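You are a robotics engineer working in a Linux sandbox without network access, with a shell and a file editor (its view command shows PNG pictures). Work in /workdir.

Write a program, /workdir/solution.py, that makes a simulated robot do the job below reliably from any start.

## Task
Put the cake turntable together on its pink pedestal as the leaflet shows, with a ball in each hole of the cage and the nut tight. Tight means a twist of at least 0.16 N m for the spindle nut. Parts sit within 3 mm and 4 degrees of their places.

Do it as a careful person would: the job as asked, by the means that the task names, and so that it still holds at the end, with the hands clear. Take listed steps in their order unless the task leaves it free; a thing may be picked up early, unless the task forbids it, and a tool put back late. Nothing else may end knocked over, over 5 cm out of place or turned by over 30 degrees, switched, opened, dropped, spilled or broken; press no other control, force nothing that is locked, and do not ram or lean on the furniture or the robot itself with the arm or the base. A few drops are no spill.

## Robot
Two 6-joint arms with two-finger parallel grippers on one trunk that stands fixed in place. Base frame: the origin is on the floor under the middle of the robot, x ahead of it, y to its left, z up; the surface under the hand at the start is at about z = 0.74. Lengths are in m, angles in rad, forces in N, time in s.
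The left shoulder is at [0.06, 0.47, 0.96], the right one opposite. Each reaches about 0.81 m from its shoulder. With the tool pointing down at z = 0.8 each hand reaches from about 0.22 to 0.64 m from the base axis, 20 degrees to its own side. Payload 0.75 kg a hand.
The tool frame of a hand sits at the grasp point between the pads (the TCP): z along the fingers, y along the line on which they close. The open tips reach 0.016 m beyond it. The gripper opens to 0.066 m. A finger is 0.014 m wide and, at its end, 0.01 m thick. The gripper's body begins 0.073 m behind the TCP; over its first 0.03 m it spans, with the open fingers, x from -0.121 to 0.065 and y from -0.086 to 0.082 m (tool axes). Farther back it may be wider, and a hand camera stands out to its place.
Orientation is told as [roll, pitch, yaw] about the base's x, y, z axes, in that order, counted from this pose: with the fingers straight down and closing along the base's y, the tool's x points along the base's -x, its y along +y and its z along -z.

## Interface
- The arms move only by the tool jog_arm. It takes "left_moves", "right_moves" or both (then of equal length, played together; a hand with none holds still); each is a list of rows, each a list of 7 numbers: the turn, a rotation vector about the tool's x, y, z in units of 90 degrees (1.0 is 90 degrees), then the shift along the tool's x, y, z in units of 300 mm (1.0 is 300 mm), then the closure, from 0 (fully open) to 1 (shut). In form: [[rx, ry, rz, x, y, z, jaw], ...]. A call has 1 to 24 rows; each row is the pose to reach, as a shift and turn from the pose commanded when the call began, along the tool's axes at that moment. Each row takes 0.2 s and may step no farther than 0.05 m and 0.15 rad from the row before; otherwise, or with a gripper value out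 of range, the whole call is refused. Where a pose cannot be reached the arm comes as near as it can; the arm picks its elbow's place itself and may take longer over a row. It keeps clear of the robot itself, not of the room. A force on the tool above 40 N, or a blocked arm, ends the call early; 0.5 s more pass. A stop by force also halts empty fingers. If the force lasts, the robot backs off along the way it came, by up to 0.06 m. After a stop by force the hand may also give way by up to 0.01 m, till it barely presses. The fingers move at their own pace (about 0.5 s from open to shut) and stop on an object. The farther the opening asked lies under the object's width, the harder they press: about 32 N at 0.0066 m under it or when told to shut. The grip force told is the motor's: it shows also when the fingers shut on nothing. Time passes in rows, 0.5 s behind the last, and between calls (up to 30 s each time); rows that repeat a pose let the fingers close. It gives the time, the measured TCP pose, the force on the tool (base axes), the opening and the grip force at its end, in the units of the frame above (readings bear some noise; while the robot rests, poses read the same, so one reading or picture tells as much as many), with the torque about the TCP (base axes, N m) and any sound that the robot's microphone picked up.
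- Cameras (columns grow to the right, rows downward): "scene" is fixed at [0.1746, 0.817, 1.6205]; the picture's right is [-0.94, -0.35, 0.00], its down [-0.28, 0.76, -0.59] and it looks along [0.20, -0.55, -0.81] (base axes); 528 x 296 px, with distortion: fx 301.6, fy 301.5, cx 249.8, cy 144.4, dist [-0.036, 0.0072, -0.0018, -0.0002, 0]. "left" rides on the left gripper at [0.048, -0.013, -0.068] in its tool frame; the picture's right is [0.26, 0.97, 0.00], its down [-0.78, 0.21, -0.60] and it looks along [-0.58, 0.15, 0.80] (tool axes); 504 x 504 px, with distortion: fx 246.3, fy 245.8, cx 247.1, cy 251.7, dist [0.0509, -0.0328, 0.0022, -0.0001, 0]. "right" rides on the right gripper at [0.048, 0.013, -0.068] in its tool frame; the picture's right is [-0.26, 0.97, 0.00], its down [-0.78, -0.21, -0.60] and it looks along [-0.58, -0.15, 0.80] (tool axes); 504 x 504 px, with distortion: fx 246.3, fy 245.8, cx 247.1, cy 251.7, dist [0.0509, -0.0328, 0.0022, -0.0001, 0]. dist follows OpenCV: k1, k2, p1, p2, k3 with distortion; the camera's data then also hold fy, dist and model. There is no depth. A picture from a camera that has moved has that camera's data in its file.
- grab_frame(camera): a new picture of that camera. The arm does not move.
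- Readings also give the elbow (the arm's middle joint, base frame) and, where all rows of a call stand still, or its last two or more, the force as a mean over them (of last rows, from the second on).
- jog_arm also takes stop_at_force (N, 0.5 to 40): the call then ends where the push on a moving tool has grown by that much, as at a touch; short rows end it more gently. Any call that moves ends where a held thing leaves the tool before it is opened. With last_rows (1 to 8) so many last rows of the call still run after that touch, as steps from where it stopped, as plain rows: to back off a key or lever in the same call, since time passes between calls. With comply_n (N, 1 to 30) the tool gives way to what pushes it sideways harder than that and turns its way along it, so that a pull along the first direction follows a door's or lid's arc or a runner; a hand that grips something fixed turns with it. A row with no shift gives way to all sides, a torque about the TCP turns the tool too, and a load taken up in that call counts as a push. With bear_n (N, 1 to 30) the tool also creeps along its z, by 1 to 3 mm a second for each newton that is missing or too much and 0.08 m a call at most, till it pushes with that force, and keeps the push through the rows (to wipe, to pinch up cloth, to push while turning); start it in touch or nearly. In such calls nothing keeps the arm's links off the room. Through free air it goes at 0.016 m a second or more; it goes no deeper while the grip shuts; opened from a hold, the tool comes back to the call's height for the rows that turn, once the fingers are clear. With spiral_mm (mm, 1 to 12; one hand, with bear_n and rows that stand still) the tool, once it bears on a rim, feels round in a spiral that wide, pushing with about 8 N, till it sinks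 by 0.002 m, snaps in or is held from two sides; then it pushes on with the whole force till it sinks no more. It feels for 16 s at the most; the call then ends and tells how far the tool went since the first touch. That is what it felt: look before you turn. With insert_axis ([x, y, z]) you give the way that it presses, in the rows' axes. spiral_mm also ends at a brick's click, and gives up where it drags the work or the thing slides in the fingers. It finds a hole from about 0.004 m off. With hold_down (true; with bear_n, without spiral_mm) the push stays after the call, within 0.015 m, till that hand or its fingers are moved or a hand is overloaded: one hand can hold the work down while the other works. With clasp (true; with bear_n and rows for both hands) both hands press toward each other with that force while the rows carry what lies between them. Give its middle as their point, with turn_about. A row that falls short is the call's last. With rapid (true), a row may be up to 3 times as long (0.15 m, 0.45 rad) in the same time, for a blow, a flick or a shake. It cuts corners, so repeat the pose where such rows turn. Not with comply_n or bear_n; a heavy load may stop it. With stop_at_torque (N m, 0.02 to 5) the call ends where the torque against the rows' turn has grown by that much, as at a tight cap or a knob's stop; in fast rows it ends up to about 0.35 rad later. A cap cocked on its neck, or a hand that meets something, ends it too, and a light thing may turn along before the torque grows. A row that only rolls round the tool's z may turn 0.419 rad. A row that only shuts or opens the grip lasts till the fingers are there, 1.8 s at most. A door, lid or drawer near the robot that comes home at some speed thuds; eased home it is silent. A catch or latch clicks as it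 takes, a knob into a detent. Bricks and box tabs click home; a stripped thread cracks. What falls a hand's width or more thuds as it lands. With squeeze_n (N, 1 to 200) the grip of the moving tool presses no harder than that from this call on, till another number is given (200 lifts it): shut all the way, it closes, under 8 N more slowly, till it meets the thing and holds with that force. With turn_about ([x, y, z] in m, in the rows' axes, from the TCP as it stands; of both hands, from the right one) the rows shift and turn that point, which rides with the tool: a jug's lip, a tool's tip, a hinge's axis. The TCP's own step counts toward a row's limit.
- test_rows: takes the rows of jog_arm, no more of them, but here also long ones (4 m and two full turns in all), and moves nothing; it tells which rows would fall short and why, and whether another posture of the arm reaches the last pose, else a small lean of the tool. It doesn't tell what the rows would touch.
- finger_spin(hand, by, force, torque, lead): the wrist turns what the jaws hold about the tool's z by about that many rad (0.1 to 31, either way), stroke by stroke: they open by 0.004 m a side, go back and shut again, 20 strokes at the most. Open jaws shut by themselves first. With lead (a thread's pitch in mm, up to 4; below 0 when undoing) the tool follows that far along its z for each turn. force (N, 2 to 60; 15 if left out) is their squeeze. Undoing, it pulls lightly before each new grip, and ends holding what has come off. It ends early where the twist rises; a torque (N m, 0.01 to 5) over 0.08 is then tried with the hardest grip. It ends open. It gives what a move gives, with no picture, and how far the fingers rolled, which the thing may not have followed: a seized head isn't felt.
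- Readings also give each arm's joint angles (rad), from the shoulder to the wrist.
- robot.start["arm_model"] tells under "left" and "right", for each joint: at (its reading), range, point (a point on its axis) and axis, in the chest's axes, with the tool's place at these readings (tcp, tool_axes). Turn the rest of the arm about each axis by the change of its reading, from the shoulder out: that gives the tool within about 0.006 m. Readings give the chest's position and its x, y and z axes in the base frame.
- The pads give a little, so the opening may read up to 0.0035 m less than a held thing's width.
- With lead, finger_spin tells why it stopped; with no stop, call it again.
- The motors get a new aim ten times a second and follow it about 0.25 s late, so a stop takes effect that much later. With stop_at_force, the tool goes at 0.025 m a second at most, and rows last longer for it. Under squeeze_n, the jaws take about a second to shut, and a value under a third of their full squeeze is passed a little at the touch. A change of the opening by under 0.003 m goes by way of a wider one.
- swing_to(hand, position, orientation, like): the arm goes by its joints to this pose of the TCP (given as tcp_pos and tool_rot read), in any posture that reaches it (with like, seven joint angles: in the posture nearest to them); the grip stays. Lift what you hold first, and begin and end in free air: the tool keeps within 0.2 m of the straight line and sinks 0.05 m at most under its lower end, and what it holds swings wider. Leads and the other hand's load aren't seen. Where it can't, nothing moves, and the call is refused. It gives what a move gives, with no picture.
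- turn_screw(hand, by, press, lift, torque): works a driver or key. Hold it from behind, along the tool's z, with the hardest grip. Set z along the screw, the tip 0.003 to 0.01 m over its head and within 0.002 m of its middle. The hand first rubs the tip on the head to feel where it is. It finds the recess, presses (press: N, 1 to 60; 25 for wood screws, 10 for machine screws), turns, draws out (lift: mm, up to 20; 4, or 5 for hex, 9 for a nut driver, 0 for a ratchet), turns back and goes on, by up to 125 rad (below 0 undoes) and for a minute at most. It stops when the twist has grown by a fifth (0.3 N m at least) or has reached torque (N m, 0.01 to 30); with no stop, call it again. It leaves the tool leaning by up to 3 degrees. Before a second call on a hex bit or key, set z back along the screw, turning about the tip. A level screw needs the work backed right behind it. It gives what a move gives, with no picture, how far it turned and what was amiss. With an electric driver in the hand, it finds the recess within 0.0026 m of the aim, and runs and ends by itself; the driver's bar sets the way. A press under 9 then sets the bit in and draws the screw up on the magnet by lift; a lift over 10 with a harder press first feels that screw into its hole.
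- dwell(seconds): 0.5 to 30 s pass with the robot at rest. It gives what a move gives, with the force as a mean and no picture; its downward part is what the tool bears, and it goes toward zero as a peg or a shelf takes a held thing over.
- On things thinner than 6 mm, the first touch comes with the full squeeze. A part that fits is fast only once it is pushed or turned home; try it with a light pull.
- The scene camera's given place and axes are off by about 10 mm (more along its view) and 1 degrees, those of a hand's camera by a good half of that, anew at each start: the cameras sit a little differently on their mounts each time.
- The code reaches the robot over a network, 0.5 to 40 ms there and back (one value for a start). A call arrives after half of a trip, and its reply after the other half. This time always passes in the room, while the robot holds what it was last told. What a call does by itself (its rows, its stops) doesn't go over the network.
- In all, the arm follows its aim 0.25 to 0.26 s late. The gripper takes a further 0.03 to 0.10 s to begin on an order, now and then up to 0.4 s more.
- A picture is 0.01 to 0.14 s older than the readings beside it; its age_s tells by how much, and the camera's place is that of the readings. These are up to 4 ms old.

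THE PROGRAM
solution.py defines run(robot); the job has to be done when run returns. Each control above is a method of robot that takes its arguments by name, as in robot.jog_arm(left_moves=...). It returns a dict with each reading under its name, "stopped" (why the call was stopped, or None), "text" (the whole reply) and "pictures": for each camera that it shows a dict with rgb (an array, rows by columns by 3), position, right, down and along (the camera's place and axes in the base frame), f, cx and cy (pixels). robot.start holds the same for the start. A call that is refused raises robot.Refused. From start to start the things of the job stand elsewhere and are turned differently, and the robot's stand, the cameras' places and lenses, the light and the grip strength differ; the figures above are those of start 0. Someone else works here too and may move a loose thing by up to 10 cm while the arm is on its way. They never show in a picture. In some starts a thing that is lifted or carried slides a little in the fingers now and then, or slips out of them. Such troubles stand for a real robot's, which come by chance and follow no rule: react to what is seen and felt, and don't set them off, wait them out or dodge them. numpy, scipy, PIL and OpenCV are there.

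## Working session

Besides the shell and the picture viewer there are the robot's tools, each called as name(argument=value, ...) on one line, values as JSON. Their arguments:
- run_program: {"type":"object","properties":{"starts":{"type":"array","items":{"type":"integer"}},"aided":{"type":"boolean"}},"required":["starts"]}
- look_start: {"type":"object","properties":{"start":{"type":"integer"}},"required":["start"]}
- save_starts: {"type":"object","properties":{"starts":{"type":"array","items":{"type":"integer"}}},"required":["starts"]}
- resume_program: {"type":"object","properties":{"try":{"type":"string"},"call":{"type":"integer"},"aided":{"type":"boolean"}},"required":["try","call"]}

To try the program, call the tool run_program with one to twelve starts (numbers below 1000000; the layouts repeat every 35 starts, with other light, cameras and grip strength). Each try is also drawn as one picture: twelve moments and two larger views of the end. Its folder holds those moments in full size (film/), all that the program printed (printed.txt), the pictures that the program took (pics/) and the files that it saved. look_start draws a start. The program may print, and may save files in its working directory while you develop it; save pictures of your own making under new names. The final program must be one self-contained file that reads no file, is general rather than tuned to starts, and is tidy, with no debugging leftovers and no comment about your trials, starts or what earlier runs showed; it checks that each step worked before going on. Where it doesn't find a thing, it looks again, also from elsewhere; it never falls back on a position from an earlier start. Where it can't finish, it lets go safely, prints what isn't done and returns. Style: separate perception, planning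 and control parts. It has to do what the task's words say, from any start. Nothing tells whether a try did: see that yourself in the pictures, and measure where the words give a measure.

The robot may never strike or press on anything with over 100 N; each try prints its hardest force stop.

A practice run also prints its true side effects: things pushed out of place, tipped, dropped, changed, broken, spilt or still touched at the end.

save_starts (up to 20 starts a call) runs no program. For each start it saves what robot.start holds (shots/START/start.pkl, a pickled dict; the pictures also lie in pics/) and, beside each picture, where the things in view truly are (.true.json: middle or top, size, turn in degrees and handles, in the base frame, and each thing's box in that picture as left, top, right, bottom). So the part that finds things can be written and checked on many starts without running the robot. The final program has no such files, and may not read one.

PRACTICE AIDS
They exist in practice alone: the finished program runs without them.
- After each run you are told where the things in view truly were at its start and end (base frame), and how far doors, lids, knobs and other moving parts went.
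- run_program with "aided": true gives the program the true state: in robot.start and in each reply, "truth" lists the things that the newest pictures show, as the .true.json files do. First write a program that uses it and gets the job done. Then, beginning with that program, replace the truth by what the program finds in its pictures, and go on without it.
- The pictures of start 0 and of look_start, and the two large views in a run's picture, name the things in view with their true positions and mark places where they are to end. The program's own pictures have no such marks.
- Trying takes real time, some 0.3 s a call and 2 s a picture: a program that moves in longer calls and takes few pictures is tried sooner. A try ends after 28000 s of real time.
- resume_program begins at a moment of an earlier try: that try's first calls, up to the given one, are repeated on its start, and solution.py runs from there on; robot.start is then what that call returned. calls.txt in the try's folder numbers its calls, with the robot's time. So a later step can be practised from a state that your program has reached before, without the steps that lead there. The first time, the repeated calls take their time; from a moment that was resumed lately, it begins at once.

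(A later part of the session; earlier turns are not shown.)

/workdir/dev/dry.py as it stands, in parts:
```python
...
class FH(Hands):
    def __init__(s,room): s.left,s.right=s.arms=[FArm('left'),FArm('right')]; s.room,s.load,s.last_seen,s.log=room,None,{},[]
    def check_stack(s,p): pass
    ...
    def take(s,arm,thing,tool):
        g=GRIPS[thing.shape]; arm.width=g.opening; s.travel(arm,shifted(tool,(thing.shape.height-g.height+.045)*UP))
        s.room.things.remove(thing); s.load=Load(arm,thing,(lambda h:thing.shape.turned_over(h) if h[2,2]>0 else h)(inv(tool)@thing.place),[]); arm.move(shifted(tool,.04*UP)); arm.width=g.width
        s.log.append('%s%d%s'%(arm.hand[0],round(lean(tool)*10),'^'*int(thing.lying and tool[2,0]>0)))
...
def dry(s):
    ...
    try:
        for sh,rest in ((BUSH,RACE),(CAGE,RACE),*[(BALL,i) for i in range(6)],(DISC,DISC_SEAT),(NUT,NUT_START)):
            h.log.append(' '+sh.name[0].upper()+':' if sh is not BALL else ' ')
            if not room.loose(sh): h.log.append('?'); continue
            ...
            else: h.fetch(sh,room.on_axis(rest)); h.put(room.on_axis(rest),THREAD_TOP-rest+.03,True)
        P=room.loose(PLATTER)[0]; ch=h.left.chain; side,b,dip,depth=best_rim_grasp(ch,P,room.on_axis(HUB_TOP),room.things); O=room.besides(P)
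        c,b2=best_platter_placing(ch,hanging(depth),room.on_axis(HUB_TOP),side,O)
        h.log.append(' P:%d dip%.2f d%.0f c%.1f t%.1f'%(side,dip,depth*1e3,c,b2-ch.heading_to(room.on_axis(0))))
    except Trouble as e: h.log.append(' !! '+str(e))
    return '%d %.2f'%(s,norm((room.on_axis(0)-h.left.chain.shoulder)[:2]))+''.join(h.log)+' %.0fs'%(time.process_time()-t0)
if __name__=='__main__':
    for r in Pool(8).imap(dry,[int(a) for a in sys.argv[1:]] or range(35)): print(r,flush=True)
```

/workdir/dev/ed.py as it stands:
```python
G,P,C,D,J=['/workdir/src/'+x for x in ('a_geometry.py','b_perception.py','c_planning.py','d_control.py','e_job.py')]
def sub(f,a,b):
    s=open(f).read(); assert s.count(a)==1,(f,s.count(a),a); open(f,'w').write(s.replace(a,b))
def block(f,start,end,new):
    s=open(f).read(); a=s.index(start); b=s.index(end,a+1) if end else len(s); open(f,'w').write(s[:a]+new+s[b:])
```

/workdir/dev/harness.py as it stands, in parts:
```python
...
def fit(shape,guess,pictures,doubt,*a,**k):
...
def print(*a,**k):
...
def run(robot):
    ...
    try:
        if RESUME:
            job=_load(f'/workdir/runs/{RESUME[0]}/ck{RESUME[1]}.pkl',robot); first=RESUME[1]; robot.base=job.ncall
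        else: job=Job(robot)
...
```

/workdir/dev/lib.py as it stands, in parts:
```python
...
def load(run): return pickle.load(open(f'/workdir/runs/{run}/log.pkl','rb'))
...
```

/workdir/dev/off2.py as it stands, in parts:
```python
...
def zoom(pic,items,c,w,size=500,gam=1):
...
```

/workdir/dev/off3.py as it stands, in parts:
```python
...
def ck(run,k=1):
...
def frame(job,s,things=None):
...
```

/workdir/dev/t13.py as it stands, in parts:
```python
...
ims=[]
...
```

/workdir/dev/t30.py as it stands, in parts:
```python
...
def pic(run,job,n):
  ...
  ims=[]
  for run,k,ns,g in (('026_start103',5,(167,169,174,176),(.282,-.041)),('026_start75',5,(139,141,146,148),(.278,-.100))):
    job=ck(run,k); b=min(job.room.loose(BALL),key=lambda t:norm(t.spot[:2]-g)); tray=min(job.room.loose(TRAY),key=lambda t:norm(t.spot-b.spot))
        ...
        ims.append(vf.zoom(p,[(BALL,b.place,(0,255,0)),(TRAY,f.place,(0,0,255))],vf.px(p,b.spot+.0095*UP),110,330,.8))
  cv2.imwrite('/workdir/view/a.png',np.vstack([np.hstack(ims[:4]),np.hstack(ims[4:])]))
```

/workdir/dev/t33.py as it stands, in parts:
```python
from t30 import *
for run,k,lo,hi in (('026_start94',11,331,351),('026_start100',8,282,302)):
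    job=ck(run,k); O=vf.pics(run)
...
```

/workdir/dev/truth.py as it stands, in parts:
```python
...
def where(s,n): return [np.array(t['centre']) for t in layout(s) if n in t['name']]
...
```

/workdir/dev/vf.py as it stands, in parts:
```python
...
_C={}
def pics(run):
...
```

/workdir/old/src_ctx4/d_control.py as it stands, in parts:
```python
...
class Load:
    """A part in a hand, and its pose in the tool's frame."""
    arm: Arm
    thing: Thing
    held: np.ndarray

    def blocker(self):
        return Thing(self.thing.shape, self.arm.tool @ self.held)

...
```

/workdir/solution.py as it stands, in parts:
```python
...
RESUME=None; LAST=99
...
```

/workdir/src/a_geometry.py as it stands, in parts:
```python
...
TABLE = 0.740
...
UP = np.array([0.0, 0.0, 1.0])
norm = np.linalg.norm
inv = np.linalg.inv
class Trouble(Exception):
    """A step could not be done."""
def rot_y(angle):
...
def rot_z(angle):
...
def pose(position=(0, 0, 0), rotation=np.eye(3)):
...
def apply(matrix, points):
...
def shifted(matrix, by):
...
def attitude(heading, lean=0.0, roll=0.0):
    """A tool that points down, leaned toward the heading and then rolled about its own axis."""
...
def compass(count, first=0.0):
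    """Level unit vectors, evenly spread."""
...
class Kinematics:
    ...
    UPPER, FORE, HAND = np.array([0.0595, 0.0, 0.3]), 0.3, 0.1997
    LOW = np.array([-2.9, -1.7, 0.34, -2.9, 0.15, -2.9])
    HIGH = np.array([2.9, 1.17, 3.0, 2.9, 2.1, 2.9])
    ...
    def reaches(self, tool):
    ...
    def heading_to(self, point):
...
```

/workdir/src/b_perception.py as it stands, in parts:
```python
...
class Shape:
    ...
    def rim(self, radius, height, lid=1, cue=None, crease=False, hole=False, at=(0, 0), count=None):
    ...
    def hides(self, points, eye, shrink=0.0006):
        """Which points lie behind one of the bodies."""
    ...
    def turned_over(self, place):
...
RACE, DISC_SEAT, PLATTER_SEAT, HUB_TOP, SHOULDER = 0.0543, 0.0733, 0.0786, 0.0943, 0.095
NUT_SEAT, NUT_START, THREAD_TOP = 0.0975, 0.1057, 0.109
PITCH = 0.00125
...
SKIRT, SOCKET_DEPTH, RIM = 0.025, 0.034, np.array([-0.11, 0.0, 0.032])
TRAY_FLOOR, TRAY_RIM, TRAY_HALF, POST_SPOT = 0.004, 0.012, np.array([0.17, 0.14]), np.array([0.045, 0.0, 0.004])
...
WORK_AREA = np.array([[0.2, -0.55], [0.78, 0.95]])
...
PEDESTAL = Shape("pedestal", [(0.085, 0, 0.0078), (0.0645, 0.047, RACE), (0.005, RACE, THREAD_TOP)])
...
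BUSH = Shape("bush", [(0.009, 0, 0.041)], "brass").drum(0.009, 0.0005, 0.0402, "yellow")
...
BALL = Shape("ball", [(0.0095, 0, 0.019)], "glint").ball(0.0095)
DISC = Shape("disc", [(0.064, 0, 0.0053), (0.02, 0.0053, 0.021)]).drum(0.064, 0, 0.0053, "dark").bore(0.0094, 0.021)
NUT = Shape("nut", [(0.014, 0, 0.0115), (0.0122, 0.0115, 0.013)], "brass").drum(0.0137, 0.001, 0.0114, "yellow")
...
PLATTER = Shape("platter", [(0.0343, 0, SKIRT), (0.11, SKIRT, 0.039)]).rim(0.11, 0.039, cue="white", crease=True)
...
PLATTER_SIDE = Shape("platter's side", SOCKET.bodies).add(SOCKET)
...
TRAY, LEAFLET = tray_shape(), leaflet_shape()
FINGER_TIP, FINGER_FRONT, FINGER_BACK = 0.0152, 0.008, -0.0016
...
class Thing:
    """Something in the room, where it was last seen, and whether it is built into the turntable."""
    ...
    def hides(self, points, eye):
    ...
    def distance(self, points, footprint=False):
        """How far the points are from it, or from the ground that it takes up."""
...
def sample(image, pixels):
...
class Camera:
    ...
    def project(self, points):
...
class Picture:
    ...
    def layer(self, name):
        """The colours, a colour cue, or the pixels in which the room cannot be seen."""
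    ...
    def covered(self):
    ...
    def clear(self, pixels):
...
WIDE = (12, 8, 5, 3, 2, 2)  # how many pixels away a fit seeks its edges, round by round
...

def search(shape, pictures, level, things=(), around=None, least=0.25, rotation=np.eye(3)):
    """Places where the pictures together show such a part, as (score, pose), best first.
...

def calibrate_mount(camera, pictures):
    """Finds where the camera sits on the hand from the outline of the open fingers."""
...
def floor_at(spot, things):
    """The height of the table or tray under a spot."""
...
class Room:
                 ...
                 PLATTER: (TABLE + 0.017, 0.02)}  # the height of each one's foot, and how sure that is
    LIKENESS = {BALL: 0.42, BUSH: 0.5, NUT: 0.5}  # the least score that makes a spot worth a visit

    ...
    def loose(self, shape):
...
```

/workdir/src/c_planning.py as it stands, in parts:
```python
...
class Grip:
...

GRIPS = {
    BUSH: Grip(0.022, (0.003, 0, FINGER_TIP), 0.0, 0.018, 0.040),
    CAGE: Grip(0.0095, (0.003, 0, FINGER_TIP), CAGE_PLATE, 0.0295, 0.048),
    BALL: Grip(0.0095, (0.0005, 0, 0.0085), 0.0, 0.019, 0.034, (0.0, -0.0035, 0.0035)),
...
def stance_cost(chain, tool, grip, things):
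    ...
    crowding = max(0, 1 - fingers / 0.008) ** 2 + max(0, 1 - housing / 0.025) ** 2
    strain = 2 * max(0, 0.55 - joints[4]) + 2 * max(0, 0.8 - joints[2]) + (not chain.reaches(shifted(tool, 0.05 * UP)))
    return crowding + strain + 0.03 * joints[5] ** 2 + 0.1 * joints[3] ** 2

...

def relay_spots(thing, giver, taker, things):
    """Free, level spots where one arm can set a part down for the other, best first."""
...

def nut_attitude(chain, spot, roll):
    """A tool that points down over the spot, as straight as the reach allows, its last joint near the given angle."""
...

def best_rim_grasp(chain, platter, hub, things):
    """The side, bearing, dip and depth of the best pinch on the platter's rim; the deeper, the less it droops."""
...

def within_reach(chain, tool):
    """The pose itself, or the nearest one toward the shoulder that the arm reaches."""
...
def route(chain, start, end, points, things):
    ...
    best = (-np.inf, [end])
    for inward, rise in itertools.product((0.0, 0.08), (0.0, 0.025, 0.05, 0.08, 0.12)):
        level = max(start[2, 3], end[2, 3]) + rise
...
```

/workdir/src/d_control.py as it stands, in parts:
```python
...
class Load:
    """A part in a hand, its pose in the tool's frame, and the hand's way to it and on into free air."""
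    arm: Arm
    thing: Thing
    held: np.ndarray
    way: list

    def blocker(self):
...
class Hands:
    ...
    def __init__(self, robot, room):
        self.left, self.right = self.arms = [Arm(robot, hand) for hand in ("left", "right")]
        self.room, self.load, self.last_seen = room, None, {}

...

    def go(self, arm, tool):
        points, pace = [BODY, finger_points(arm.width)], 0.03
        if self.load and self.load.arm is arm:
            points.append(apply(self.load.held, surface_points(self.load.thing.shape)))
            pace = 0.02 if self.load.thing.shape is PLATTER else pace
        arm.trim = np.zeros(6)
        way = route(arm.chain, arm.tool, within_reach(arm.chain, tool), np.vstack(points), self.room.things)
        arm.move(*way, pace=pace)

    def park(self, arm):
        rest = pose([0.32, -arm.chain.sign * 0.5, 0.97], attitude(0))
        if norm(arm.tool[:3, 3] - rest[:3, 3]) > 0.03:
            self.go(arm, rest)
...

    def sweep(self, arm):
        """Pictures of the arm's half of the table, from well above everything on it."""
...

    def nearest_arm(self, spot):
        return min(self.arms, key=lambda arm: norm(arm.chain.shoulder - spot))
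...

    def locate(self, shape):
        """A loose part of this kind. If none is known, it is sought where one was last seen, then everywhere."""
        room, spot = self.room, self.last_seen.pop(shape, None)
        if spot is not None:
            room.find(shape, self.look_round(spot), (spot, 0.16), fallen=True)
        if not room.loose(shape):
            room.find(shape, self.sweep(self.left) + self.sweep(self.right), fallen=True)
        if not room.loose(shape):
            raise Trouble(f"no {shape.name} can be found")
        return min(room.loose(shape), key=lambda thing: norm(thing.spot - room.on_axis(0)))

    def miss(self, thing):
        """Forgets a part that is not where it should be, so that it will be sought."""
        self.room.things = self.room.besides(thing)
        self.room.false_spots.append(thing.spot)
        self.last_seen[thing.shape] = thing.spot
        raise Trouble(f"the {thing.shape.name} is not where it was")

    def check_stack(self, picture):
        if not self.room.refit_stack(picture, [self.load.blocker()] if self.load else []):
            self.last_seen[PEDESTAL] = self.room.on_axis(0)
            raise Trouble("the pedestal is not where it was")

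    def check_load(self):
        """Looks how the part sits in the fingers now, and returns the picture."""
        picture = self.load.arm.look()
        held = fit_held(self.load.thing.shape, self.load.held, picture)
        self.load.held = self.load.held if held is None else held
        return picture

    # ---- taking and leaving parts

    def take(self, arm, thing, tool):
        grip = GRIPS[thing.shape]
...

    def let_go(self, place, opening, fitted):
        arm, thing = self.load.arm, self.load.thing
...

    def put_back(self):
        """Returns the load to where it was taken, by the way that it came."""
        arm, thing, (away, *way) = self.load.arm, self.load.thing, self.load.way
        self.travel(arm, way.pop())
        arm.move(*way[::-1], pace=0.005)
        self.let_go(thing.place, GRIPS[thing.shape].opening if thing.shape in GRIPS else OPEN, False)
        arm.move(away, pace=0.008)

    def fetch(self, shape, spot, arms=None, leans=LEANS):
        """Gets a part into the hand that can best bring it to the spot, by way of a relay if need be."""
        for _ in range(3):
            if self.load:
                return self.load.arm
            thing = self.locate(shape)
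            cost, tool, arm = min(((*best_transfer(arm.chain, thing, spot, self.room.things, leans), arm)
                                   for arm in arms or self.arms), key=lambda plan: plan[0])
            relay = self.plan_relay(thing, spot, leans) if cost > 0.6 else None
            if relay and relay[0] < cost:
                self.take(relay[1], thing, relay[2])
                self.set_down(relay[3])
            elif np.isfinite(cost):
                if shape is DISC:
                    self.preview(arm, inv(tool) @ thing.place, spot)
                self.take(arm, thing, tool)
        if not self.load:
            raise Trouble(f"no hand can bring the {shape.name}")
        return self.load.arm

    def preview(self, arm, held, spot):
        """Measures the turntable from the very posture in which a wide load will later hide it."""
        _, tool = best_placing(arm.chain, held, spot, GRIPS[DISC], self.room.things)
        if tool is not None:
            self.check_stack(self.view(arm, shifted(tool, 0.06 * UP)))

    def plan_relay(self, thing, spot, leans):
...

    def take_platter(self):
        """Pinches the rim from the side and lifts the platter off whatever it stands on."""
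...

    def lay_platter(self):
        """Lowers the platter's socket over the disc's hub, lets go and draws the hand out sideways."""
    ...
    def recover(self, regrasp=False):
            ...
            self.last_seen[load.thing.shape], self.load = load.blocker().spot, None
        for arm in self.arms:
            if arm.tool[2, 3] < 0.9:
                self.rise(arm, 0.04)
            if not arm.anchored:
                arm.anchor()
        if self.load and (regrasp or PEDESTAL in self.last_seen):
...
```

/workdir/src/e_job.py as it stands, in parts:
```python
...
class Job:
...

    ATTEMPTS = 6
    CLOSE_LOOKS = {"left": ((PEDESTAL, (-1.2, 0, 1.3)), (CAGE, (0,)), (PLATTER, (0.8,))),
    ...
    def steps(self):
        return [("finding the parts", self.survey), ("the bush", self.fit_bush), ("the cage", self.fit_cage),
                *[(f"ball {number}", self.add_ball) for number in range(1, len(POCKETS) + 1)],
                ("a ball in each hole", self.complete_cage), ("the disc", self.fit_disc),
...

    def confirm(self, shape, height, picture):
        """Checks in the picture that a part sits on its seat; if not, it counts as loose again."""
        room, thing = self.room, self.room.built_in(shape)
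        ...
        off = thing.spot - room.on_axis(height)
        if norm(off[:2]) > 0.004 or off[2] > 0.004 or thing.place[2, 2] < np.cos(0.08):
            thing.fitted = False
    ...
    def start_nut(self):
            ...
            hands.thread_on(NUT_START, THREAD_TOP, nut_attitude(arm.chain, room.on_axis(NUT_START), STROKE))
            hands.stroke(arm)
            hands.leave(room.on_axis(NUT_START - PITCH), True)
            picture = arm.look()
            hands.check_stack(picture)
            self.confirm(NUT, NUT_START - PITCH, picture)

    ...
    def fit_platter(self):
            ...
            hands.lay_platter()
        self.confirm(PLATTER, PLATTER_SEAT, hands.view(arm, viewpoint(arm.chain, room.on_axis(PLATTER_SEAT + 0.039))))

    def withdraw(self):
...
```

```bash
cd /workdir/dev && export OMP_NUM_THREADS=1 OPENBLAS_NUM_THREADS=1 && cat > t34.py <<'EOF'
from t30 import *
run='026_start94'; job=ck(run,11); O=vf.pics(run); g=np.array([.264,.47,.746]); ims=[]
for n in [k for k in O if k<25 or 331<k<342]:
    p=pic(run,job,n); c=vf.px(p,g)
    if (abs(np.array(c)-252)<250).all() and apply(inv(p.place),g)[2]>0: im=vf.zoom(p,[],c,120,250,.7); cv2.putText(im,str(n),(4,14),0,.5,(0,255,255)); ims.append(im)
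while len(ims)%4: ims.append(0*ims[0])
cv2.imwrite('/workdir/view/a.png',np.vstack([np.hstack(ims[i:i+4]) for i in range(0,len(ims),4)]))
EOF
python3 t34.py
```

```text
(no output)
```

View /workdir/view/a.png

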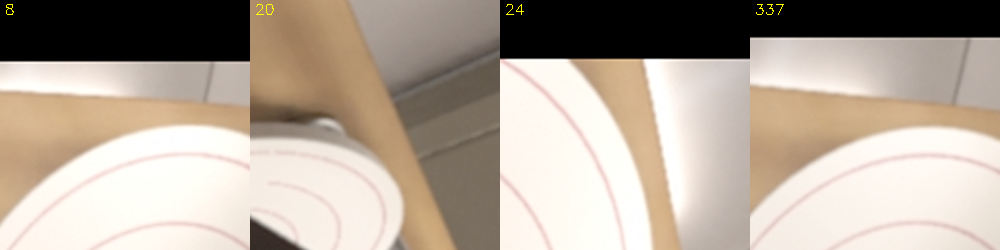

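```bash
cd /workdir/dev && export OMP_NUM_THREADS=1 OPENBLAS_NUM_THREADS=1 && cat > t35.py <<'EOF'
from t30 import *
import pickle
def maps(shape,pictures,level,things):
    low,high=WORK_AREA; level+=shape.height/2
    grid=np.stack(np.meshgrid(*map(np.arange,low,high,[.002]*2),level),-1); sh=grid.shape[:2]; middles=grid.reshape(-1,3)
    free=np.ones(len(middles),bool)
    for t in things: free&=t.distance(middles)>.6*min(shape.radius,shape.height/2)
    spots=middles-shape.height/2*UP; S=[];W=[]
    for picture in pictures:
        place=picture.place; ranges=norm(middles-place[:3,3],axis=1); pixels=picture.camera.project(apply(inv(place),middles))
        keep=np.flatnonzero((abs(pixels-picture.camera.centre)<290).all(1)&(ranges<.52)&free); keep=keep[picture.clear(pixels[keep])]
        for t in things: keep=keep[~t.hides(middles[keep],place[:3,3])]
        weight=1/np.maximum(ranges,.2)**2; s,w=np.zeros((2,len(middles)),np.float32)
        near=sample(picture.layer(shape.hint),pixels[keep])>.5; w[keep[~near]]=weight[keep[~near]]; keep=keep[near]
        for some in (keep[f:f+8000] for f in range(0,len(keep),8000)):
            score,showing=(ball_likeness if shape.sphere else outline_likeness)(shape,picture,spots[some],np.eye(3)); s[some]=score; w[some]=weight[some]*showing*(showing>.4)
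        S.append(s.reshape(sh)); W.append(w.reshape(sh))
    return np.array(S),np.array(W),spots
def peaks(sc,spots,r):
    sc=sc.ravel().copy(); out=[]
    for _ in range(10):
        near=norm(spots-spots[sc.argmax()],axis=1)<1.7*r; c=np.maximum(sc-.8*sc.max(),0)*near
        if sc.max()<=0: break
        out.append((float(sc.max()),c@spots/c.sum())); sc[near]=-1
    return out
for run in sorted(glob.glob('/workdir/runs/02[46]_*')):
    run=run.split('/')[-1]; s=int(run.split('start')[1]); job=ck(run,1); O=vf.pics(run)
    ps=[pic(run,job,n) for n in O if n<=job.ncall]; F=frame(job,s)
    line=run[4:]
    for sh,name in ((BALL,'steel'),(NUT,'nut'),(BUSH,'bush')):
        S,W,spots=maps(sh,ps,TABLE+.002,[t for t in job.room.things if t.shape is not sh and (sh is BALL or t.shape is not BALL)])
        T=[apply(F,x)[:2] for x in where(s,name)]
        if not T: continue
        line+=' |'+sh.name
        for k in (1,3,5):
            ker=cv2.getStructuringElement(cv2.MORPH_ELLIPSE,(k,k)) if k!=3 else np.ones((3,3),np.uint8)
            sc=sum(cv2.dilate(a*(w>0),ker)*w for a,w in zip(S,W))/(W.sum(0)+2); P=peaks(sc,spots,sh.radius)
            tr=[max([p[0] for p in P if norm(p[1][:2]-t)<.014],default=0) for t in T]; fa=max([p[0] for p in P if min(norm(p[1][:2]-t) for t in T)>.022],default=0)
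            line+=' %.2f/%.2f'%(min(tr),fa)
    print(line,flush=True); vf._C.clear()
EOF
time python3 t35.py
```

```text
Traceback (most recent call last):
  File "/workdir/dev/t35.py", line 28, in <module>
    ps=[pic(run,job,n) for n in O if n<=job.ncall]; F=frame(job,s)
                                                      ~~~~~^^^^^^^
  File "/workdir/dev/off3.py", line 9, in frame
    pl={t.shape.name:t.spot for t in things or job.things if t.shape in (PEDESTAL,CAGE,DISC)}
                                               ^^^^^^^^^^
AttributeError: 'Job' object has no attribute 'things'

real	0m0.798s
user	0m0.559s
sys	0m0.178s
```

```bash
cd /workdir/dev && export OMP_NUM_THREADS=1 OPENBLAS_NUM_THREADS=1 && sed -i 's/things or job.things/things or job.room.things/' off3.py && sed -i "s/glob('\/workdir\/runs\/02\[46\]_\*')/glob('\/workdir\/runs\/026_*')/" t35.py && time python3 t35.py
```

```text
start100 |ball 0.33/0.20 0.58/0.25 0.64/0.29 |nut 0.73/0.17 0.84/0.23 0.91/0.23 |bush 0.81/0.33 0.91/0.40 0.91/0.43
start103 |ball 0.55/0.21 0.64/0.27 0.64/0.29 |bush 0.91/0.44 0.91/0.49 0.91/0.50
start38 |ball 0.57/0.31 0.65/0.32 0.65/0.32 |nut 0.93/0.48 0.94/0.50 0.94/0.50 |bush 0.91/0.41 0.91/0.47 0.91/0.51
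start75 |ball 0.65/0.27 0.76/0.37 0.76/0.39 |nut 0.92/0.28 0.94/0.31 0.94/0.32 |bush 0.94/0.53 0.94/0.62 0.94/0.65
start77 |ball 0.64/0.21 0.70/0.22 0.70/0.22 |nut 0.84/0.22 0.84/0.38 0.84/0.32 |bush 0.93/0.61 0.96/0.61 0.96/0.61
start81 |ball 0.62/0.27 0.68/0.30 0.68/0.31 |nut 0.91/0.23 0.91/0.23 0.91/0.23 |bush 0.94/0.48 0.95/0.51 0.95/0.51
start82 |ball 0.56/0.21 0.65/0.21 0.65/0.24 |nut 0.90/0.17 0.90/0.19 0.90/0.19 |bush 0.95/0.47 0.95/0.54 0.95/0.58
start90 |ball 0.50/0.21 0.61/0.32 0.61/0.33 |nut 0.90/0.43 0.90/0.43 0.90/0.43 |bush 0.95/0.52 0.96/0.57 0.96/0.58
start91 |ball 0.62/0.34 0.67/0.43 0.68/0.43 |nut 0.94/0.32 0.94/0.32 0.94/0.32 |bush 0.95/0.36 0.95/0.42 0.95/0.45
start92 |ball 0.71/0.27 0.75/0.35 0.75/0.40 |nut 0.91/0.36 0.95/0.44 0.96/0.44 |bush 0.94/0.39 0.94/0.44 0.95/0.46
start94 |ball 0.63/0.24 0.65/0.27 0.65/0.28 |bush 0.87/0.18 0.88/0.21 0.88/0.22
start96 |ball 0.63/0.31 0.70/0.34 0.70/0.34 |bush 0.94/0.53 0.96/0.63 0.96/0.64
real	1m59.449s
user	1m44.901s
sys	0m15.288s
```

```bash
cd /workdir/dev && export OMP_NUM_THREADS=1 OPENBLAS_NUM_THREADS=1 && cat > p2.py <<'EOF'
from ed import *
block(P,'def search(shape','def calibrate_mount','''def votes(shape, picture, middles, rotation, things):
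    """For each place of a part's middle: how like it the picture looks there, and how much that counts."""
    place, (scores, counts) = picture.place, np.zeros((2, len(middles)))
    ranges = norm(middles - place[:3, 3], axis=1)
    pixels = picture.camera.project(apply(inv(place), middles))
    keep = np.flatnonzero((abs(pixels - picture.camera.centre) < 290).all(1) & (ranges < 0.52))
    if shape.hint:
        keep = keep[picture.clear(pixels[keep])]
    for thing in things:
        keep = keep[~thing.hides(middles[keep], place[:3, 3])]
    counts[keep] = 1 / np.maximum(ranges[keep], 0.2) ** 2
    if shape.hint:
        keep = keep[sample(picture.layer(shape.hint), pixels[keep]) > 0.5]
    likeness = ball_likeness if shape.sphere else outline_likeness
    for some in (keep[first:first + 8000] for first in range(0, len(keep), 8000)):
        scores[some], showing = likeness(shape, picture, middles[some] - shape.height / 2 * rotation[:, 2], rotation)
        counts[some] *= showing * (showing > 0.4)
    return scores * (counts > 0), counts


def search(shape, pictures, level, things=(), around=None, least=0.25, rotation=np.eye(3)):
    """Places where the pictures together show such a part, as (score, pose), best first.

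    The level is the height of the part's lowest point; around is a middle and how far from it to look."""
    low, high = WORK_AREA if around is None else (around[0][:2] - around[1], around[0][:2] + around[1])
    step = 0.008 if shape.radius > 0.03 else 0.002 if (high - low).max() > 0.05 else 0.001
    level += shape.height / 2 if rotation[2, 2] > 0.5 else shape.radius
    grid = np.stack(np.meshgrid(*map(np.arange, low, high, [step] * 2), level), -1)[:, :, 0]
    free = np.ones(grid.shape[:2], bool)
    for thing in things:
        free &= thing.distance(grid) > 0.6 * min(shape.radius, shape.height / 2)
    scores, (total, weights) = np.zeros(free.shape), np.zeros((2, free.sum()))
    for picture in pictures:
        scores[free], counts = votes(shape, picture, grid[free], rotation, things)
        if shape.hint and len(pictures) > 1:  # the pictures may disagree by some millimetres
            scores = cv2.dilate(scores, cv2.getStructuringElement(cv2.MORPH_ELLIPSE, (5, 5))) * free
        total, weights = total + scores[free] * counts, weights + counts
    spots, scores, found = grid[free] - shape.height / 2 * rotation[:, 2], total / (weights + 2), []
    while len(found) < 12 and len(spots) and scores.max() > least:
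        near = norm(spots - spots[scores.argmax()], axis=1) < 1.7 * shape.radius + 0.003
        crest = np.maximum(scores - 0.8 * scores.max(), 0) * near
        found.append((scores.max(), pose(crest @ spots / crest.sum(), rotation)))
        scores[near] = -1
    return found


''')
sub(P,'LIKENESS = {BALL: 0.42, BUSH: 0.5, NUT: 0.5}','LIKENESS = {BALL: 0.46, BUSH: 0.56, NUT: 0.56}')
sub(G,'LOW = np.array([-2.9, -1.7, 0.34, -2.9, 0.15, -2.9])','LOW = np.array([-2.9, -1.7, 0.5, -2.9, 0.15, -2.9])')
sub(C,'''    strain = 2 * max(0, 0.55 - joints[4]) + 2 * max(0, 0.8 - joints[2]) + (not chain.reaches(shifted(tool, 0.05 * UP)))
''','''    strain = 2 * max(0, 0.55 - joints[4]) + 4 * max(0, 0.9 - joints[2])
    strain += not chain.reaches(shifted(tool, 0.05 * UP))
''')
sub(C,'itertools.product((0.0, 0.08), (0.0, 0.025, 0.05, 0.08, 0.12))','itertools.product((0.0, 0.08, -0.06), (0.0, 0.025, 0.05, 0.08, 0.12))')
EOF
python3 p2.py; cat > t36.py <<'EOF'
from t30 import *
for run in ('026_start100','026_start103','026_start91','026_start94'):
    s=int(run.split('start')[1]); job=ck(run,1); O=vf.pics(run); room=job.room
    ps=[pic(run,job,n) for n in O if n<=job.ncall]; old=[t for t in room.things if t.shape in (BALL,NUT,BUSH)]; room.things=room.besides(*old)
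    t0=time.process_time()
    for sh,m in ((BUSH,1),(NUT,1),(BALL,6)): room.find(sh,ps,most=m)
    print(run,round(time.process_time()-t0),[(t.shape.name,round(1e3*min([norm(t.spot-o.spot) for o in old]),1)) for t in room.things if t.shape in (BALL,NUT,BUSH)])
    vf._C.clear()
EOF
python3 t36.py
```

```text
026_start100 14 [('bush', np.float64(0.8)), ('nut', np.float64(1.3)), ('ball', np.float64(0.7)), ('ball', np.float64(1.8)), ('ball', np.float64(1.4)), ('ball', np.float64(0.5)), ('ball', np.float64(2.6)), ('ball', np.float64(142.3))]
026_start103 10 [('bush', np.float64(0.1)), ('nut', np.float64(0.1)), ('ball', np.float64(0.6)), ('ball', np.float64(0.2)), ('ball', np.float64(0.4)), ('ball', np.float64(0.3)), ('ball', np.float64(0.2)), ('ball', np.float64(0.6))]
026_start91 10 [('bush', np.float64(0.2)), ('nut', np.float64(0.1)), ('ball', np.float64(0.1)), ('ball', np.float64(0.0)), ('ball', np.float64(0.0)), ('ball', np.float64(0.4)), ('ball', np.float64(0.5)), ('ball', np.float64(0.5))]
026_start94 12 [('bush', np.float64(0.7)), ('ball', np.float64(0.5)), ('ball', np.float64(0.4)), ('ball', np.float64(0.2)), ('ball', np.float64(0.0)), ('ball', np.float64(0.2)), ('ball', np.float64(0.1))]
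```

```bash
cd /workdir/dev && export OMP_NUM_THREADS=1 OPENBLAS_NUM_THREADS=1 && cat > p3.py <<'EOF'
from ed import *
sub(C,'''GRIPS = {
''','''GRIPS = {
    PEDESTAL: Grip(0.068, (0.003, 0, FINGER_TIP), RACE, 0.010, 0.036),
''')
block(C,'def relay_spots','def nut_attitude','''def free_spots(shape, things):
    """Level spots among the things, and how much room a part would have on each; it may overhang a tray's rim."""
    spots = np.stack(np.meshgrid(np.arange(0.25, 0.6, 0.01), np.arange(-0.25, 0.8, 0.01), TABLE), -1).reshape(-1, 3)
    ground = [apply(thing.place, [*(TRAY_HALF * corner), 0]) for thing in things if thing.shape is TRAY
              for corner in itertools.product((1, -1), repeat=2)] + [thing.spot for thing in things]
    hull, foot = cv2.convexHull(np.float32(ground)[:, :2].copy()), shape.bodies[0][0]
    rooms = [[cv2.pointPolygonTest(hull, (float(x), float(y)), True) - foot for x, y, _ in spots]]
    rooms += [thing.distance(spots + 0.008 * UP, True) - (foot if thing.shape is TRAY else shape.radius)
              for thing in things]
    spots[:, 2] = [floor_at(spot, things) for spot in spots]
    return spots, np.min(rooms, 0)


def relay_spots(thing, giver, taker, things):
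    """Spots where one arm can set a part down for the other, best first."""
    spots, room = free_spots(thing.shape, [other for other in things if other is not thing])
    strain = [np.maximum(norm((spots - chain.shoulder)[:, :2], axis=1) - 0.55, 0) for chain in (giver, taker)]
    costs = strain[0] + 2 * strain[1] + 2 * np.maximum(0.03 - room, 0) + 0.02 * norm(spots - thing.spot, axis=1)
    costs += (0.1 if thing.shape is BALL else 0.02) * (spots[:, 2] == TABLE)
    return [spots[index] for index in np.argsort(costs) if room[index] > 0.005][:40:8]


def nearer_spot(chain, spot, things):
    """Where the pedestal should stand if the arm cannot stand upright over it with a bent elbow; else None."""
    def distance(other):
        return norm((other - chain.shoulder)[:2])

    options = [other for way in (0.02, 0.035) for other in spot + way * compass(24)
               if min(thing.distance(other + 0.004 * UP, True) for thing in things) > PEDESTAL.radius + 0.006]
    best = min(options, key=distance, default=spot)
    return best if distance(spot) > max(0.565, distance(best) + 0.01) else None


''')
block(C,'def best_rim_grasp','def within_reach','''def rim_way(spot, bearing, dip, depth, things):
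    """The hand's way to the platter's rim, and with the platter on into free air."""
    tool = rim_grasp(spot, bearing, dip, depth)
    return [tool @ pose([0, 0, -depth - 0.02]), tool, *platter_lift(hanging(depth), spot, bearing, things)]


def best_rim_way(chain, spot, side, dip, depth, things):
    """The cost and bearing of the best way to the rim of a platter on the spot, from the given side."""
    options = [(np.inf, 0.0)]
    for bearing in chain.heading_to(spot) + side * np.arange(0.5, 1.9, 0.15):
        tool = rim_grasp(spot, bearing, dip, depth)
        ends = [tool, tool @ pose([0, 0, -depth - 0.02])]
        fingers = min(clearance(apply(end, finger_points(OPEN)), things) for end in ends)
        if fingers > 0.002 and np.isfinite(sideways_cost(chain, ends, things)):
            outlying = max(0, apply(tool, -0.2 * UP)[1] - spot[1] - 0.15)
            way = rim_way(spot, bearing, dip, depth, things)
            options.append((sideways_cost(chain, way, things) + 3 * outlying, bearing))
    return min(options)


def best_rim_grasp(chain, spot, hub, gap, things):
    """The side, bearing, dip and depth of the best pinch on the platter, given the gap under its skirt.

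    The deeper the pinch, the less the platter droops."""
    options = []
    for side in (1, -1):
        later, _ = best_platter_placing(chain, hanging(0.025), hub, side, things)
        for dip in np.arange(0.25, 0.62, 0.05):
            depth = min(0.042, (gap - 0.002 - 0.013 * np.cos(dip)) / np.sin(dip))
            cost, bearing = best_rim_way(chain, spot, side, dip, depth, things)
            options.append((later + cost + dip - 30 * depth, side, bearing, dip, depth))
    cost, *grasp = min(options)
    if not np.isfinite(cost):
        raise Trouble("there is no room to take the platter by its rim")
    return grasp


def parking(chain, origin, side, dip, depth, things):
    """A free spot for the pinched platter, well away from its origin, and the hand's way there."""
    spots, room = free_spots(PLATTER, things)
    costs = 30 * np.maximum(0.02 - room, 0) + 10 * abs(norm(spots - origin, axis=1) - 0.23)
    options = [(*best_rim_way(chain, spots[index], side, dip, depth, things), index)
               for index in [index for index in np.argsort(costs) if room[index] > 0.006][:150:5]]
    cost, bearing, index = min(options, key=lambda option: option[0] + costs[option[2]], default=(np.inf, 0, 0))
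    if not np.isfinite(cost):
        raise Trouble("there is no room to set the platter aside")
    return spots[index], rim_way(spots[index], bearing, dip, depth, things)


''')
sub(D,'''    """A part in a hand, its pose in the tool's frame, and the hand's way to it and on into free air."""
    arm: Arm
    thing: Thing
    held: np.ndarray
    way: list
''','''    """A part in a hand, and its pose in the tool's frame."""
    arm: Arm
    thing: Thing
    held: np.ndarray
    way: list  # the hand's way to the part and on into free air
    trail: list  # the poses through which it has been carried since
''')
sub(D,'''self.room, self.load, self.last_seen = room, None, {}''','''self.room, self.load, self.last_seen, self.searches = room, None, {}, 0''')
block(D,'    def go(self','    def park(','''    def go(self, arm, tool):
        points, pace, trail = [BODY, finger_points(arm.width)], 0.03, []
        if self.load and self.load.arm is arm:
            points.append(apply(self.load.held, surface_points(self.load.thing.shape)))
            pace, trail = 0.02 if self.load.thing.shape is PLATTER else pace, self.load.trail
        arm.trim = np.zeros(6)
        for corner in route(arm.chain, arm.tool, within_reach(arm.chain, tool), np.vstack(points), self.room.things):
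            trail.append(arm.tool)
            arm.move(corner, pace=pace)
        trail.append(arm.tool)

''')
block(D,'    def sweep(','    def nearest_arm','''    def sweep(self, arm, turn=0.0):
        """Pictures of the arm's half of the table, from well above everything on it."""
        return [self.view(arm, pose([x, y, 0.98], attitude(heading + turn, lean)))
                for x, y, heading, lean in self.STANDS[arm.hand]]

''')
block(D,'    def locate(','    def check_load','''    def locate(self, shape):
        """A loose part of this kind.

        If none is known it is sought where one was last seen, then everywhere, and at last under the platter."""
        room, spot = self.room, self.last_seen.pop(shape, None)
        if spot is not None:
            room.find(shape, self.look_round(spot), (spot, 0.16), fallen=True)
        if not room.loose(shape):
            self.searches += 1
            turn = (0.0, -0.6, 0.6)[self.searches % 3]
            room.find(shape, self.sweep(self.left, turn) + self.sweep(self.right, turn), fallen=True)
        if not room.loose(shape) and self.searches == 2 and room.loose(PLATTER):
            spot = self.set_platter_aside()
            room.find(shape, self.look_round(spot), (spot, 0.16), fallen=True)
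        if not room.loose(shape):
            raise Trouble(f"no {shape.name} can be found")
        self.searches = 0
        return min(room.loose(shape), key=lambda thing: norm(thing.spot - room.on_axis(0)))

    def miss(self, thing):
        """Notes that a thing is not where it should be, so that it will be sought."""
        if thing.shape is not PEDESTAL:
            self.room.things = self.room.besides(thing)
            self.room.false_spots.append(thing.spot)
        self.last_seen[thing.shape] = thing.spot
        raise Trouble(f"the {thing.shape.name} is not where it was")

    def check_stack(self, picture):
        if not self.room.refit_stack(picture, [self.load.blocker()] if self.load else []):
            self.miss(self.room.built_in(PEDESTAL))

''')
block(D,'    def take(self','    def let_go','''    def reach_round(self, arm, thing, tool):
        """Brings the open fingers down round a thing, measuring it on the way; returns the corrected grasp."""
        grip = GRIPS[thing.shape]
        arm.jaw = 1 - grip.opening / OPEN
        clear = thing.shape.height - grip.height + 0.015
        self.travel(arm, shifted(tool, (clear + 0.03) * UP))
        for heights, tolerance in (([clear], 0.01), ([clear / 3, 0], 0.0022)):
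            before = thing.place
            if not self.room.refit(thing, arm.look()):
                self.miss(thing)
            tool = thing.place @ inv(before) @ tool if thing.lying else shifted(tool, thing.spot - before[:3, 3])
            if not arm.settle(tool, heights, tolerance):
                raise Trouble(f"the fingers met something beside the {thing.shape.name}")
        return tool

    def take(self, arm, thing, tool):
        tool = self.reach_round(arm, thing, tool)
        held = inv(arm.tool) @ thing.place
        held = thing.shape.turned_over(held) if held[2, 2] > 0 else held
        arm.close_on(thing.shape)
        self.room.things.remove(thing)
        over = within_reach(arm.chain, shifted(tool, 0.04 * UP))
        self.load = Load(arm, thing, shifted(held, [0, -held[1, 3], 0]), [over, tool, over], [])
        arm.move(over, pace=0.012)

    def slide_pedestal(self, spot):
        """Draws the bare pedestal over the table by its spindle."""
        arm, pedestal = self.left, self.room.built_in(PEDESTAL)
        _, tool = best_grasp(arm.chain, PEDESTAL, pedestal.spot, self.room.besides(pedestal))
        if tool is None:
            raise Trouble("the hand cannot take the pedestal by its spindle")
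        tool = self.reach_round(arm, pedestal, tool)
        arm.close_on(PEDESTAL)
        start = arm.tool
        arm.move(shifted(tool, (spot - pedestal.spot) * [1, 1, 0]), pace=0.003)
        arm.move(arm.tool, pace=0.003)
        self.room.move_stack(pedestal.spot + (arm.tool - start)[:3, 3] * [1, 1, 0])
        arm.set_opening(GRIPS[PEDESTAL].opening)
        self.rise(arm, 0.08)
        self.check_stack(arm.look())

''')
block(D,'    def put_back','    def preview','''    def put_back(self):
        """Returns the load to where it was taken, by the way that it came."""
        arm, thing, (away, *way) = self.load.arm, self.load.thing, self.load.way
        arm.move(*self.load.trail[::-1], way[-1], pace=0.02)
        self.load.trail = []
        arm.move(*way[-2::-1], pace=0.005)
        self.let_go(thing.place, GRIPS[thing.shape].opening if thing.shape in GRIPS else OPEN, False)
        arm.move(away, pace=0.008)

    def fetch(self, shape, spot, arms=None, leans=LEANS):
        """Gets a part into the hand that can best bring it to the spot, by way of a relay if need be."""
        if self.load and self.load.thing.shape is not shape:
            self.put_back()
        for _ in range(3):
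            if self.load:
                return self.load.arm
            thing = self.locate(shape)
            cost, tool, arm = min(((*best_transfer(arm.chain, thing, spot, self.room.things, leans), arm)
                                   for arm in arms or self.arms), key=lambda plan: plan[0])
            relay = self.plan_relay(thing, spot, leans) if cost > 0.6 else None
            if relay and relay[0] < cost:
                self.take(relay[1], thing, relay[2])
                self.set_down(relay[3])
            elif np.isfinite(cost):
                if shape is DISC:
                    self.preview(arm, inv(tool) @ thing.place, spot)
                self.take(arm, thing, tool)
            elif any(norm(platter.spot - thing.spot) < 0.15 for platter in self.room.loose(PLATTER)):
                self.set_platter_aside()
        if not self.load:
            raise Trouble(f"no hand can bring the {shape.name}")
        return self.load.arm

''')
block(D,'    def take_platter','    def lay_platter','''    def take_platter(self, to_stand=False):
        """Pinches the rim from the side and lifts the platter; returns the side, dip and depth of the pinch."""
        arm, room = self.left, self.room
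        platter = self.locate(PLATTER)
        if not room.refit(platter, self.view(arm, viewpoint(arm.chain, platter.spot + 0.039 * UP)), 0.004):
            self.miss(platter)
        gap = SKIRT if to_stand else SKIRT + platter.spot[2] - floor_at(platter.spot, room.things)
        others, hub = room.besides(platter), room.on_axis(HUB_TOP)
        side, bearing, dip, depth = best_rim_grasp(arm.chain, platter.spot, hub, gap, others)
        back, *_ = rim_way(platter.spot, bearing, dip, depth, others)
        arm.jaw = 0.0
        self.travel(arm, shifted(back, 0.03 * UP))
        arm.lower(back, [0.01, 0])
        found = fit(PLATTER_SIDE, platter.place, [arm.look()], [0.003, 0.003, 0.003, 0.02, 0.02, 1e-4], WIDE)
        if found.share < 0.35:
            self.miss(platter)
        spot = apply(found.place, rot_z(bearing) @ RIM) - rot_z(bearing) @ RIM
        back, tool, *lift = way = rim_way(spot, bearing, dip, depth, others)
        arm.move(tool @ pose([0, 0, -depth - 0.004]), pace=0.006)
        arm.learn()
        arm.move(tool, pace=0.006)
        arm.set_opening(0)
        if arm.width < 0.008:
            arm.set_opening(OPEN)
            arm.move(back, pace=0.008)
            raise Trouble("the fingers did not close on the platter")
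        room.things, self.load = others, Load(arm, platter, hanging(depth), way, [])
        arm.move(*lift, pace=0.006)
        self.check_load()
        arm.move(platter_hold(self.load.held, np.r_[spot[:2], hub[2]], -0.04, bearing, others), pace=0.012)
        return side, dip, depth

    def set_platter_aside(self):
        """Stands the platter somewhere else, and returns the spot that it has covered."""
        pinch, arm = self.take_platter(to_stand=True), self.left
        origin = self.load.thing.spot
        spot, way = parking(arm.chain, origin, *pinch, self.room.things)
        self.travel(arm, way[-1])
        self.load = Load(arm, Thing(PLATTER, pose(spot)), self.load.held, way, [])
        self.put_back()
        return origin

''')
sub(D,'''        for arm in self.arms:
            if arm.tool[2, 3] < 0.9:
''','''        for arm in self.arms:
            if arm.jaw == 1 and not self.load:
                arm.set_opening(GRIPS[NUT].opening)
            if arm.tool[2, 3] < 0.9:
''')
sub(J,'''return [("finding the parts", self.survey), ("the bush", self.fit_bush), ("the cage", self.fit_cage),
''','''return [("finding the parts", self.survey), ("bringing the pedestal within reach", self.ready_pedestal),
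                ("the bush", self.fit_bush), ("the cage", self.fit_cage),
''')
sub(J,'ATTEMPTS = 6','ATTEMPTS = 8')
sub(J,'''    def confirm(self, shape, height, picture):
''','''    def ready_pedestal(self):
        pedestal = self.room.built_in(PEDESTAL)
        spot = nearer_spot(self.hands.left.chain, pedestal.spot, self.room.besides(pedestal))
        if spot is not None:
            self.hands.slide_pedestal(spot)

    def confirm(self, shape, height, picture, tolerance=0.004):
''')
sub(J,'if norm(off[:2]) > 0.004 or off[2] > 0.004 or','if max(norm(off[:2]), off[2]) > tolerance or')
sub(J,'''            hands.stroke(arm)
            hands.leave(room.on_axis(NUT_START - PITCH), True)
''','''            try:
                hands.stroke(arm)
            finally:
                hands.leave(room.on_axis(NUT_START - PITCH), True)
''')
sub(J,'''        self.confirm(PLATTER, PLATTER_SEAT, hands.view(arm, viewpoint(arm.chain, room.on_axis(PLATTER_SEAT + 0.039))))
''','''        picture = hands.view(arm, viewpoint(arm.chain, room.on_axis(PLATTER_SEAT + PLATTER.height)))
        self.confirm(PLATTER, PLATTER_SEAT, picture, 0.009)
''')
EOF
python3 p3.py; cat t22.py | head -40
```

```text
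from off3 import *
def world(s):
    T=[]; L=layout(s); g=lambda n:[t for t in L if t['name']==n]
    ped=np.r_[g('turntable pedestal')[0]['centre'][:2],TABLE]
    T+=[Thing(PEDESTAL,pose(ped),True),Thing(CAGE,pose(ped+RACE*UP),True),Thing(DISC,pose(ped+DISC_SEAT*UP),True),Thing(NUT,pose(ped+NUT_SEAT*UP),True)]
    if not g('turntable platter'): return None
    pl=np.array(g('turntable platter')[0]['centre'])-.0195*UP; P=Thing(PLATTER,pose(pl)); T.append(P)
    for t in g('bearing tray')+g('platter tray'): T.append(Thing(TRAY,pose(np.r_[t['centre'][:2],TABLE],rot_z(np.radians(t['yaw']+90)))))
    if g('platter tray'): T.append(Thing(POST,T[-1].place@pose(POST_SPOT)))
    elif pl[2]>.76: T.append(Thing(TRAY,pose(np.r_[pl[:2]-POST_SPOT[:2],TABLE]))); T.append(Thing(POST,T[-1].place@pose(POST_SPOT)))
    for t in g('turntable leaflet'): T.append(Thing(LEAFLET,pose(np.r_[t['centre'][:2],TABLE],rot_z(np.radians(t['yaw']+90)))@pose([-.0965,0,0])))
    return T,P,ped,bool(g('platter tray'))
ch=Kinematics([.06,.47,.96],-1)
if __name__=='__main__':
  for s in [int(a) for a in __import__('sys').argv[1:]] or range(35):
    w=world(s)
    if not w: print(s,'-'); continue
    T,P,ped,tr=w; t0=time.time()
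    try:
        side,b,dip,depth=best_rim_grasp(ch,P,ped+HUB_TOP*UP,T); O=[t for t in T if t is not P]
        c,b2=best_platter_placing(ch,hanging(depth),ped+HUB_TOP*UP,side,O); tl=lambda t:np.arccos(min(1,(t@hanging(depth))[2,2]))
        peg=.034*(P.spot[2]>.76)
        print(s,int(tr),P.spot.round(2),side,'turn %.1f dip %.2f depth %.0f'%(b-ch.heading_to(P.spot),dip,depth*1e3),ch.joints_for(rim_grasp(P.spot,b,dip,depth)).round(1),'tilt0 %.2f'%tl(platter_lift(hanging(depth),P.spot,b,O)[0]),'| %.1f turn %.1f'%(c,b2-ch.heading_to(ped)),ch.joints_for(h:=platter_hold(hanging(depth),ped+HUB_TOP*UP,.0157,b2,O)).round(1),'%.2f'%tl(h),'%.1fs'%(time.time()-t0))
    except Trouble as e: print(s,e)
```

```bash
cd /workdir/dev && export OMP_NUM_THREADS=1 OPENBLAS_NUM_THREADS=1 && cat > p4.py <<'EOF'
from ed import *
block(D,'        for corner in route(','    def park(','''        way = route(arm.chain, arm.tool, within_reach(arm.chain, tool), np.vstack(points), self.room.things)
        trail += [arm.tool, way[0]]
        arm.move(*way, pace=pace)
        trail += way[1:]

''')
sub(C,'max(0.565, distance','max(0.575, distance')
sub('rec.py',"first=RESUME[1];","first=RESUME[1]+(RESUME[0]<'027'); job.hands.__dict__.setdefault('searches',0);")
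sub('dry.py','s.room,s.load,s.last_seen,s.log=room,None,{},[]','s.room,s.load,s.last_seen,s.log,s.searches=room,None,{},[],0')
sub('dry.py','(inv(tool)@thing.place),[])','(inv(tool)@thing.place),[],[])')
sub('dry.py','''side,b,dip,depth=best_rim_grasp(ch,P,room.on_axis(HUB_TOP),room.things); O=room.besides(P)''','''O=room.besides(P); side,b,dip,depth=best_rim_grasp(ch,P.spot,room.on_axis(HUB_TOP),SKIRT+P.spot[2]-floor_at(P.spot,O),O)''')
sub('dry.py','''    except Trouble as e: h.log''','''        for dr in (0,.06):
            held=hanging(depth); held=held@pose(RIM)@pose(rotation=rot_y(dr))@inv(pose(RIM)); c,b2=best_platter_placing(ch,held,room.on_axis(HUB_TOP),side,O)
            route(ch,platter_hold(held,np.r_[P.spot[:2],room.on_axis(HUB_TOP)[2]],-.04,b,O),within_reach(ch,platter_hold(held,room.on_axis(HUB_TOP),-.04,b2,O)),np.vstack([BODY,apply(held,surface_points(PLATTER))]),O); h.log.append(' ok%.1f'%c)
    except Trouble as e: h.log''')
sub('dry.py','''    try:
        for sh,rest''','''    try:
        sp=nearer_spot(h.left.chain,room.on_axis(0),T[1:])
        if sp is not None: h.log.append(' pull%s %.1f'%((sp-room.on_axis(0)).round(3),best_grasp(h.left.chain,PEDESTAL,T[0].spot,T[1:])[0])); room.move_stack(sp)
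        for sh,rest''')
sub('dry.py','Pool(8).imap(dry,','map(dry,')
EOF
python3 p4.py; cat > t37.py <<'EOF'
from off3 import *
job=ck('026_start94',11); room=job.room; ch=job.hands.left.chain; P=room.loose(PLATTER)[0]; O=room.besides(P)
t0=time.time(); side,b,dip,depth=best_rim_grasp(ch,P.spot,room.on_axis(HUB_TOP),SKIRT,O); print(side,b,dip,depth,time.time()-t0)
spot,way=parking(ch,P.spot,side,dip,depth,O); print(spot,[w[:3,3].round(3) for w in way],time.time()-t0)
held=hanging(depth)
print([w[:3,3] for w in route(ch,platter_hold(held,np.r_[P.spot[:2],room.on_axis(HUB_TOP)[2]],-.04,b,O),way[-1],np.vstack([BODY,apply(held,surface_points(PLATTER))]),O)])
print(best_rim_grasp(ch,spot,room.on_axis(HUB_TOP),SKIRT,O))
EOF
python3 t37.py; timeout 400 python3 dry.py 20 22 5
```

```text
-1 -1.3400791264539371 0.44999999999999996 0.025965707127790567 2.34788179397583
[0.34 0.66 0.74] [array([0.25, 0.75, 0.81]), array([0.28, 0.72, 0.79]), array([0.28, 0.71, 0.83]), array([0.28, 0.72, 0.84]), array([0.28, 0.72, 0.84]), array([0.27, 0.73, 0.85])] 4.161317825317383
[array([0.35, 0.56, 0.91]), array([0.33, 0.73, 0.91]), array([0.27, 0.73, 0.85])]
[-1, np.float64(-0.8038794936005238), np.float64(0.44999999999999996), np.float64(0.025965707127790567)]Traceback (most recent call last):
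  File "/workdir/dev/p4.py", line 9, in <module>
    sub('rec.py',"first=RESUME[1];","first=RESUME[1]+(RESUME[0]<'027'); job.hands.__dict__.setdefault('searches',0);")
    ~~~^^^^^^^^^^^^^^^^^^^^^^^^^^^^^^^^^^^^^^^^^^^^^^^^^^^^^^^^^^^^^^^^^^^^^^^^^^^^^^^^^^^^^^^^^^^^^^^^^^^^^^^^^^^^^^^
  File "/workdir/dev/ed.py", line 3, in sub
    s=open(f).read(); assert s.count(a)==1,(f,s.count(a),a); open(f,'w').write(s.replace(a,b))
                             ^^^^^^^^^^^^^
AssertionError: ('rec.py', 0, 'first=RESUME[1];')
multiprocessing.pool.RemoteTraceback: 
"""
Traceback (most recent call last):
  File "/workdir/dev/dry.py", line 44, in dry
    else: h.fetch(sh,room.on_axis(rest)); h.put(room.on_axis(rest),THREAD_TOP-rest+.03,True)
          ~~~~~~~^^^^^^^^^^^^^^^^^^^^^^^
  File "<string>", line 344, in fetch
  File "/workdir/dev/dry.py", line 28, in take
    s.room.things.remove(thing); s.load=Load(arm,thing,(lambda h:thing.shape.turned_over(h) if h[2,2]>0 else h)(inv(tool)@thing.place),[]); arm.move(shifted(tool,.04*UP)); arm.width=g.width
                                        ~~~~^^^^^^^^^^^^^^^^^^^^^^^^^^^^^^^^^^^^^^^^^^^^^^^^^^^^^^^^^^^^^^^^^^^^^^^^^^^^^^^^^^^^^^^^^^^^^^
TypeError: Load.__init__() missing 1 required positional argument: 'trail'
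"""

The above exception was the direct cause of the following exception:

Traceback (most recent call last):
  File "/workdir/dev/dry.py", line 51, in <module>
    for r in Pool(8).imap(dry,[int(a) for a in sys.argv[1:]] or range(35)): print(r,flush=True)
             ~~~~~~~~~~~~^^^^^^^^^^^^^^^^^^^^^^^^^^^^^^^^^^^^^^^^^^^^^^^^^
TypeError: Load.__init__() missing 1 required positional argument: 'trail'
```

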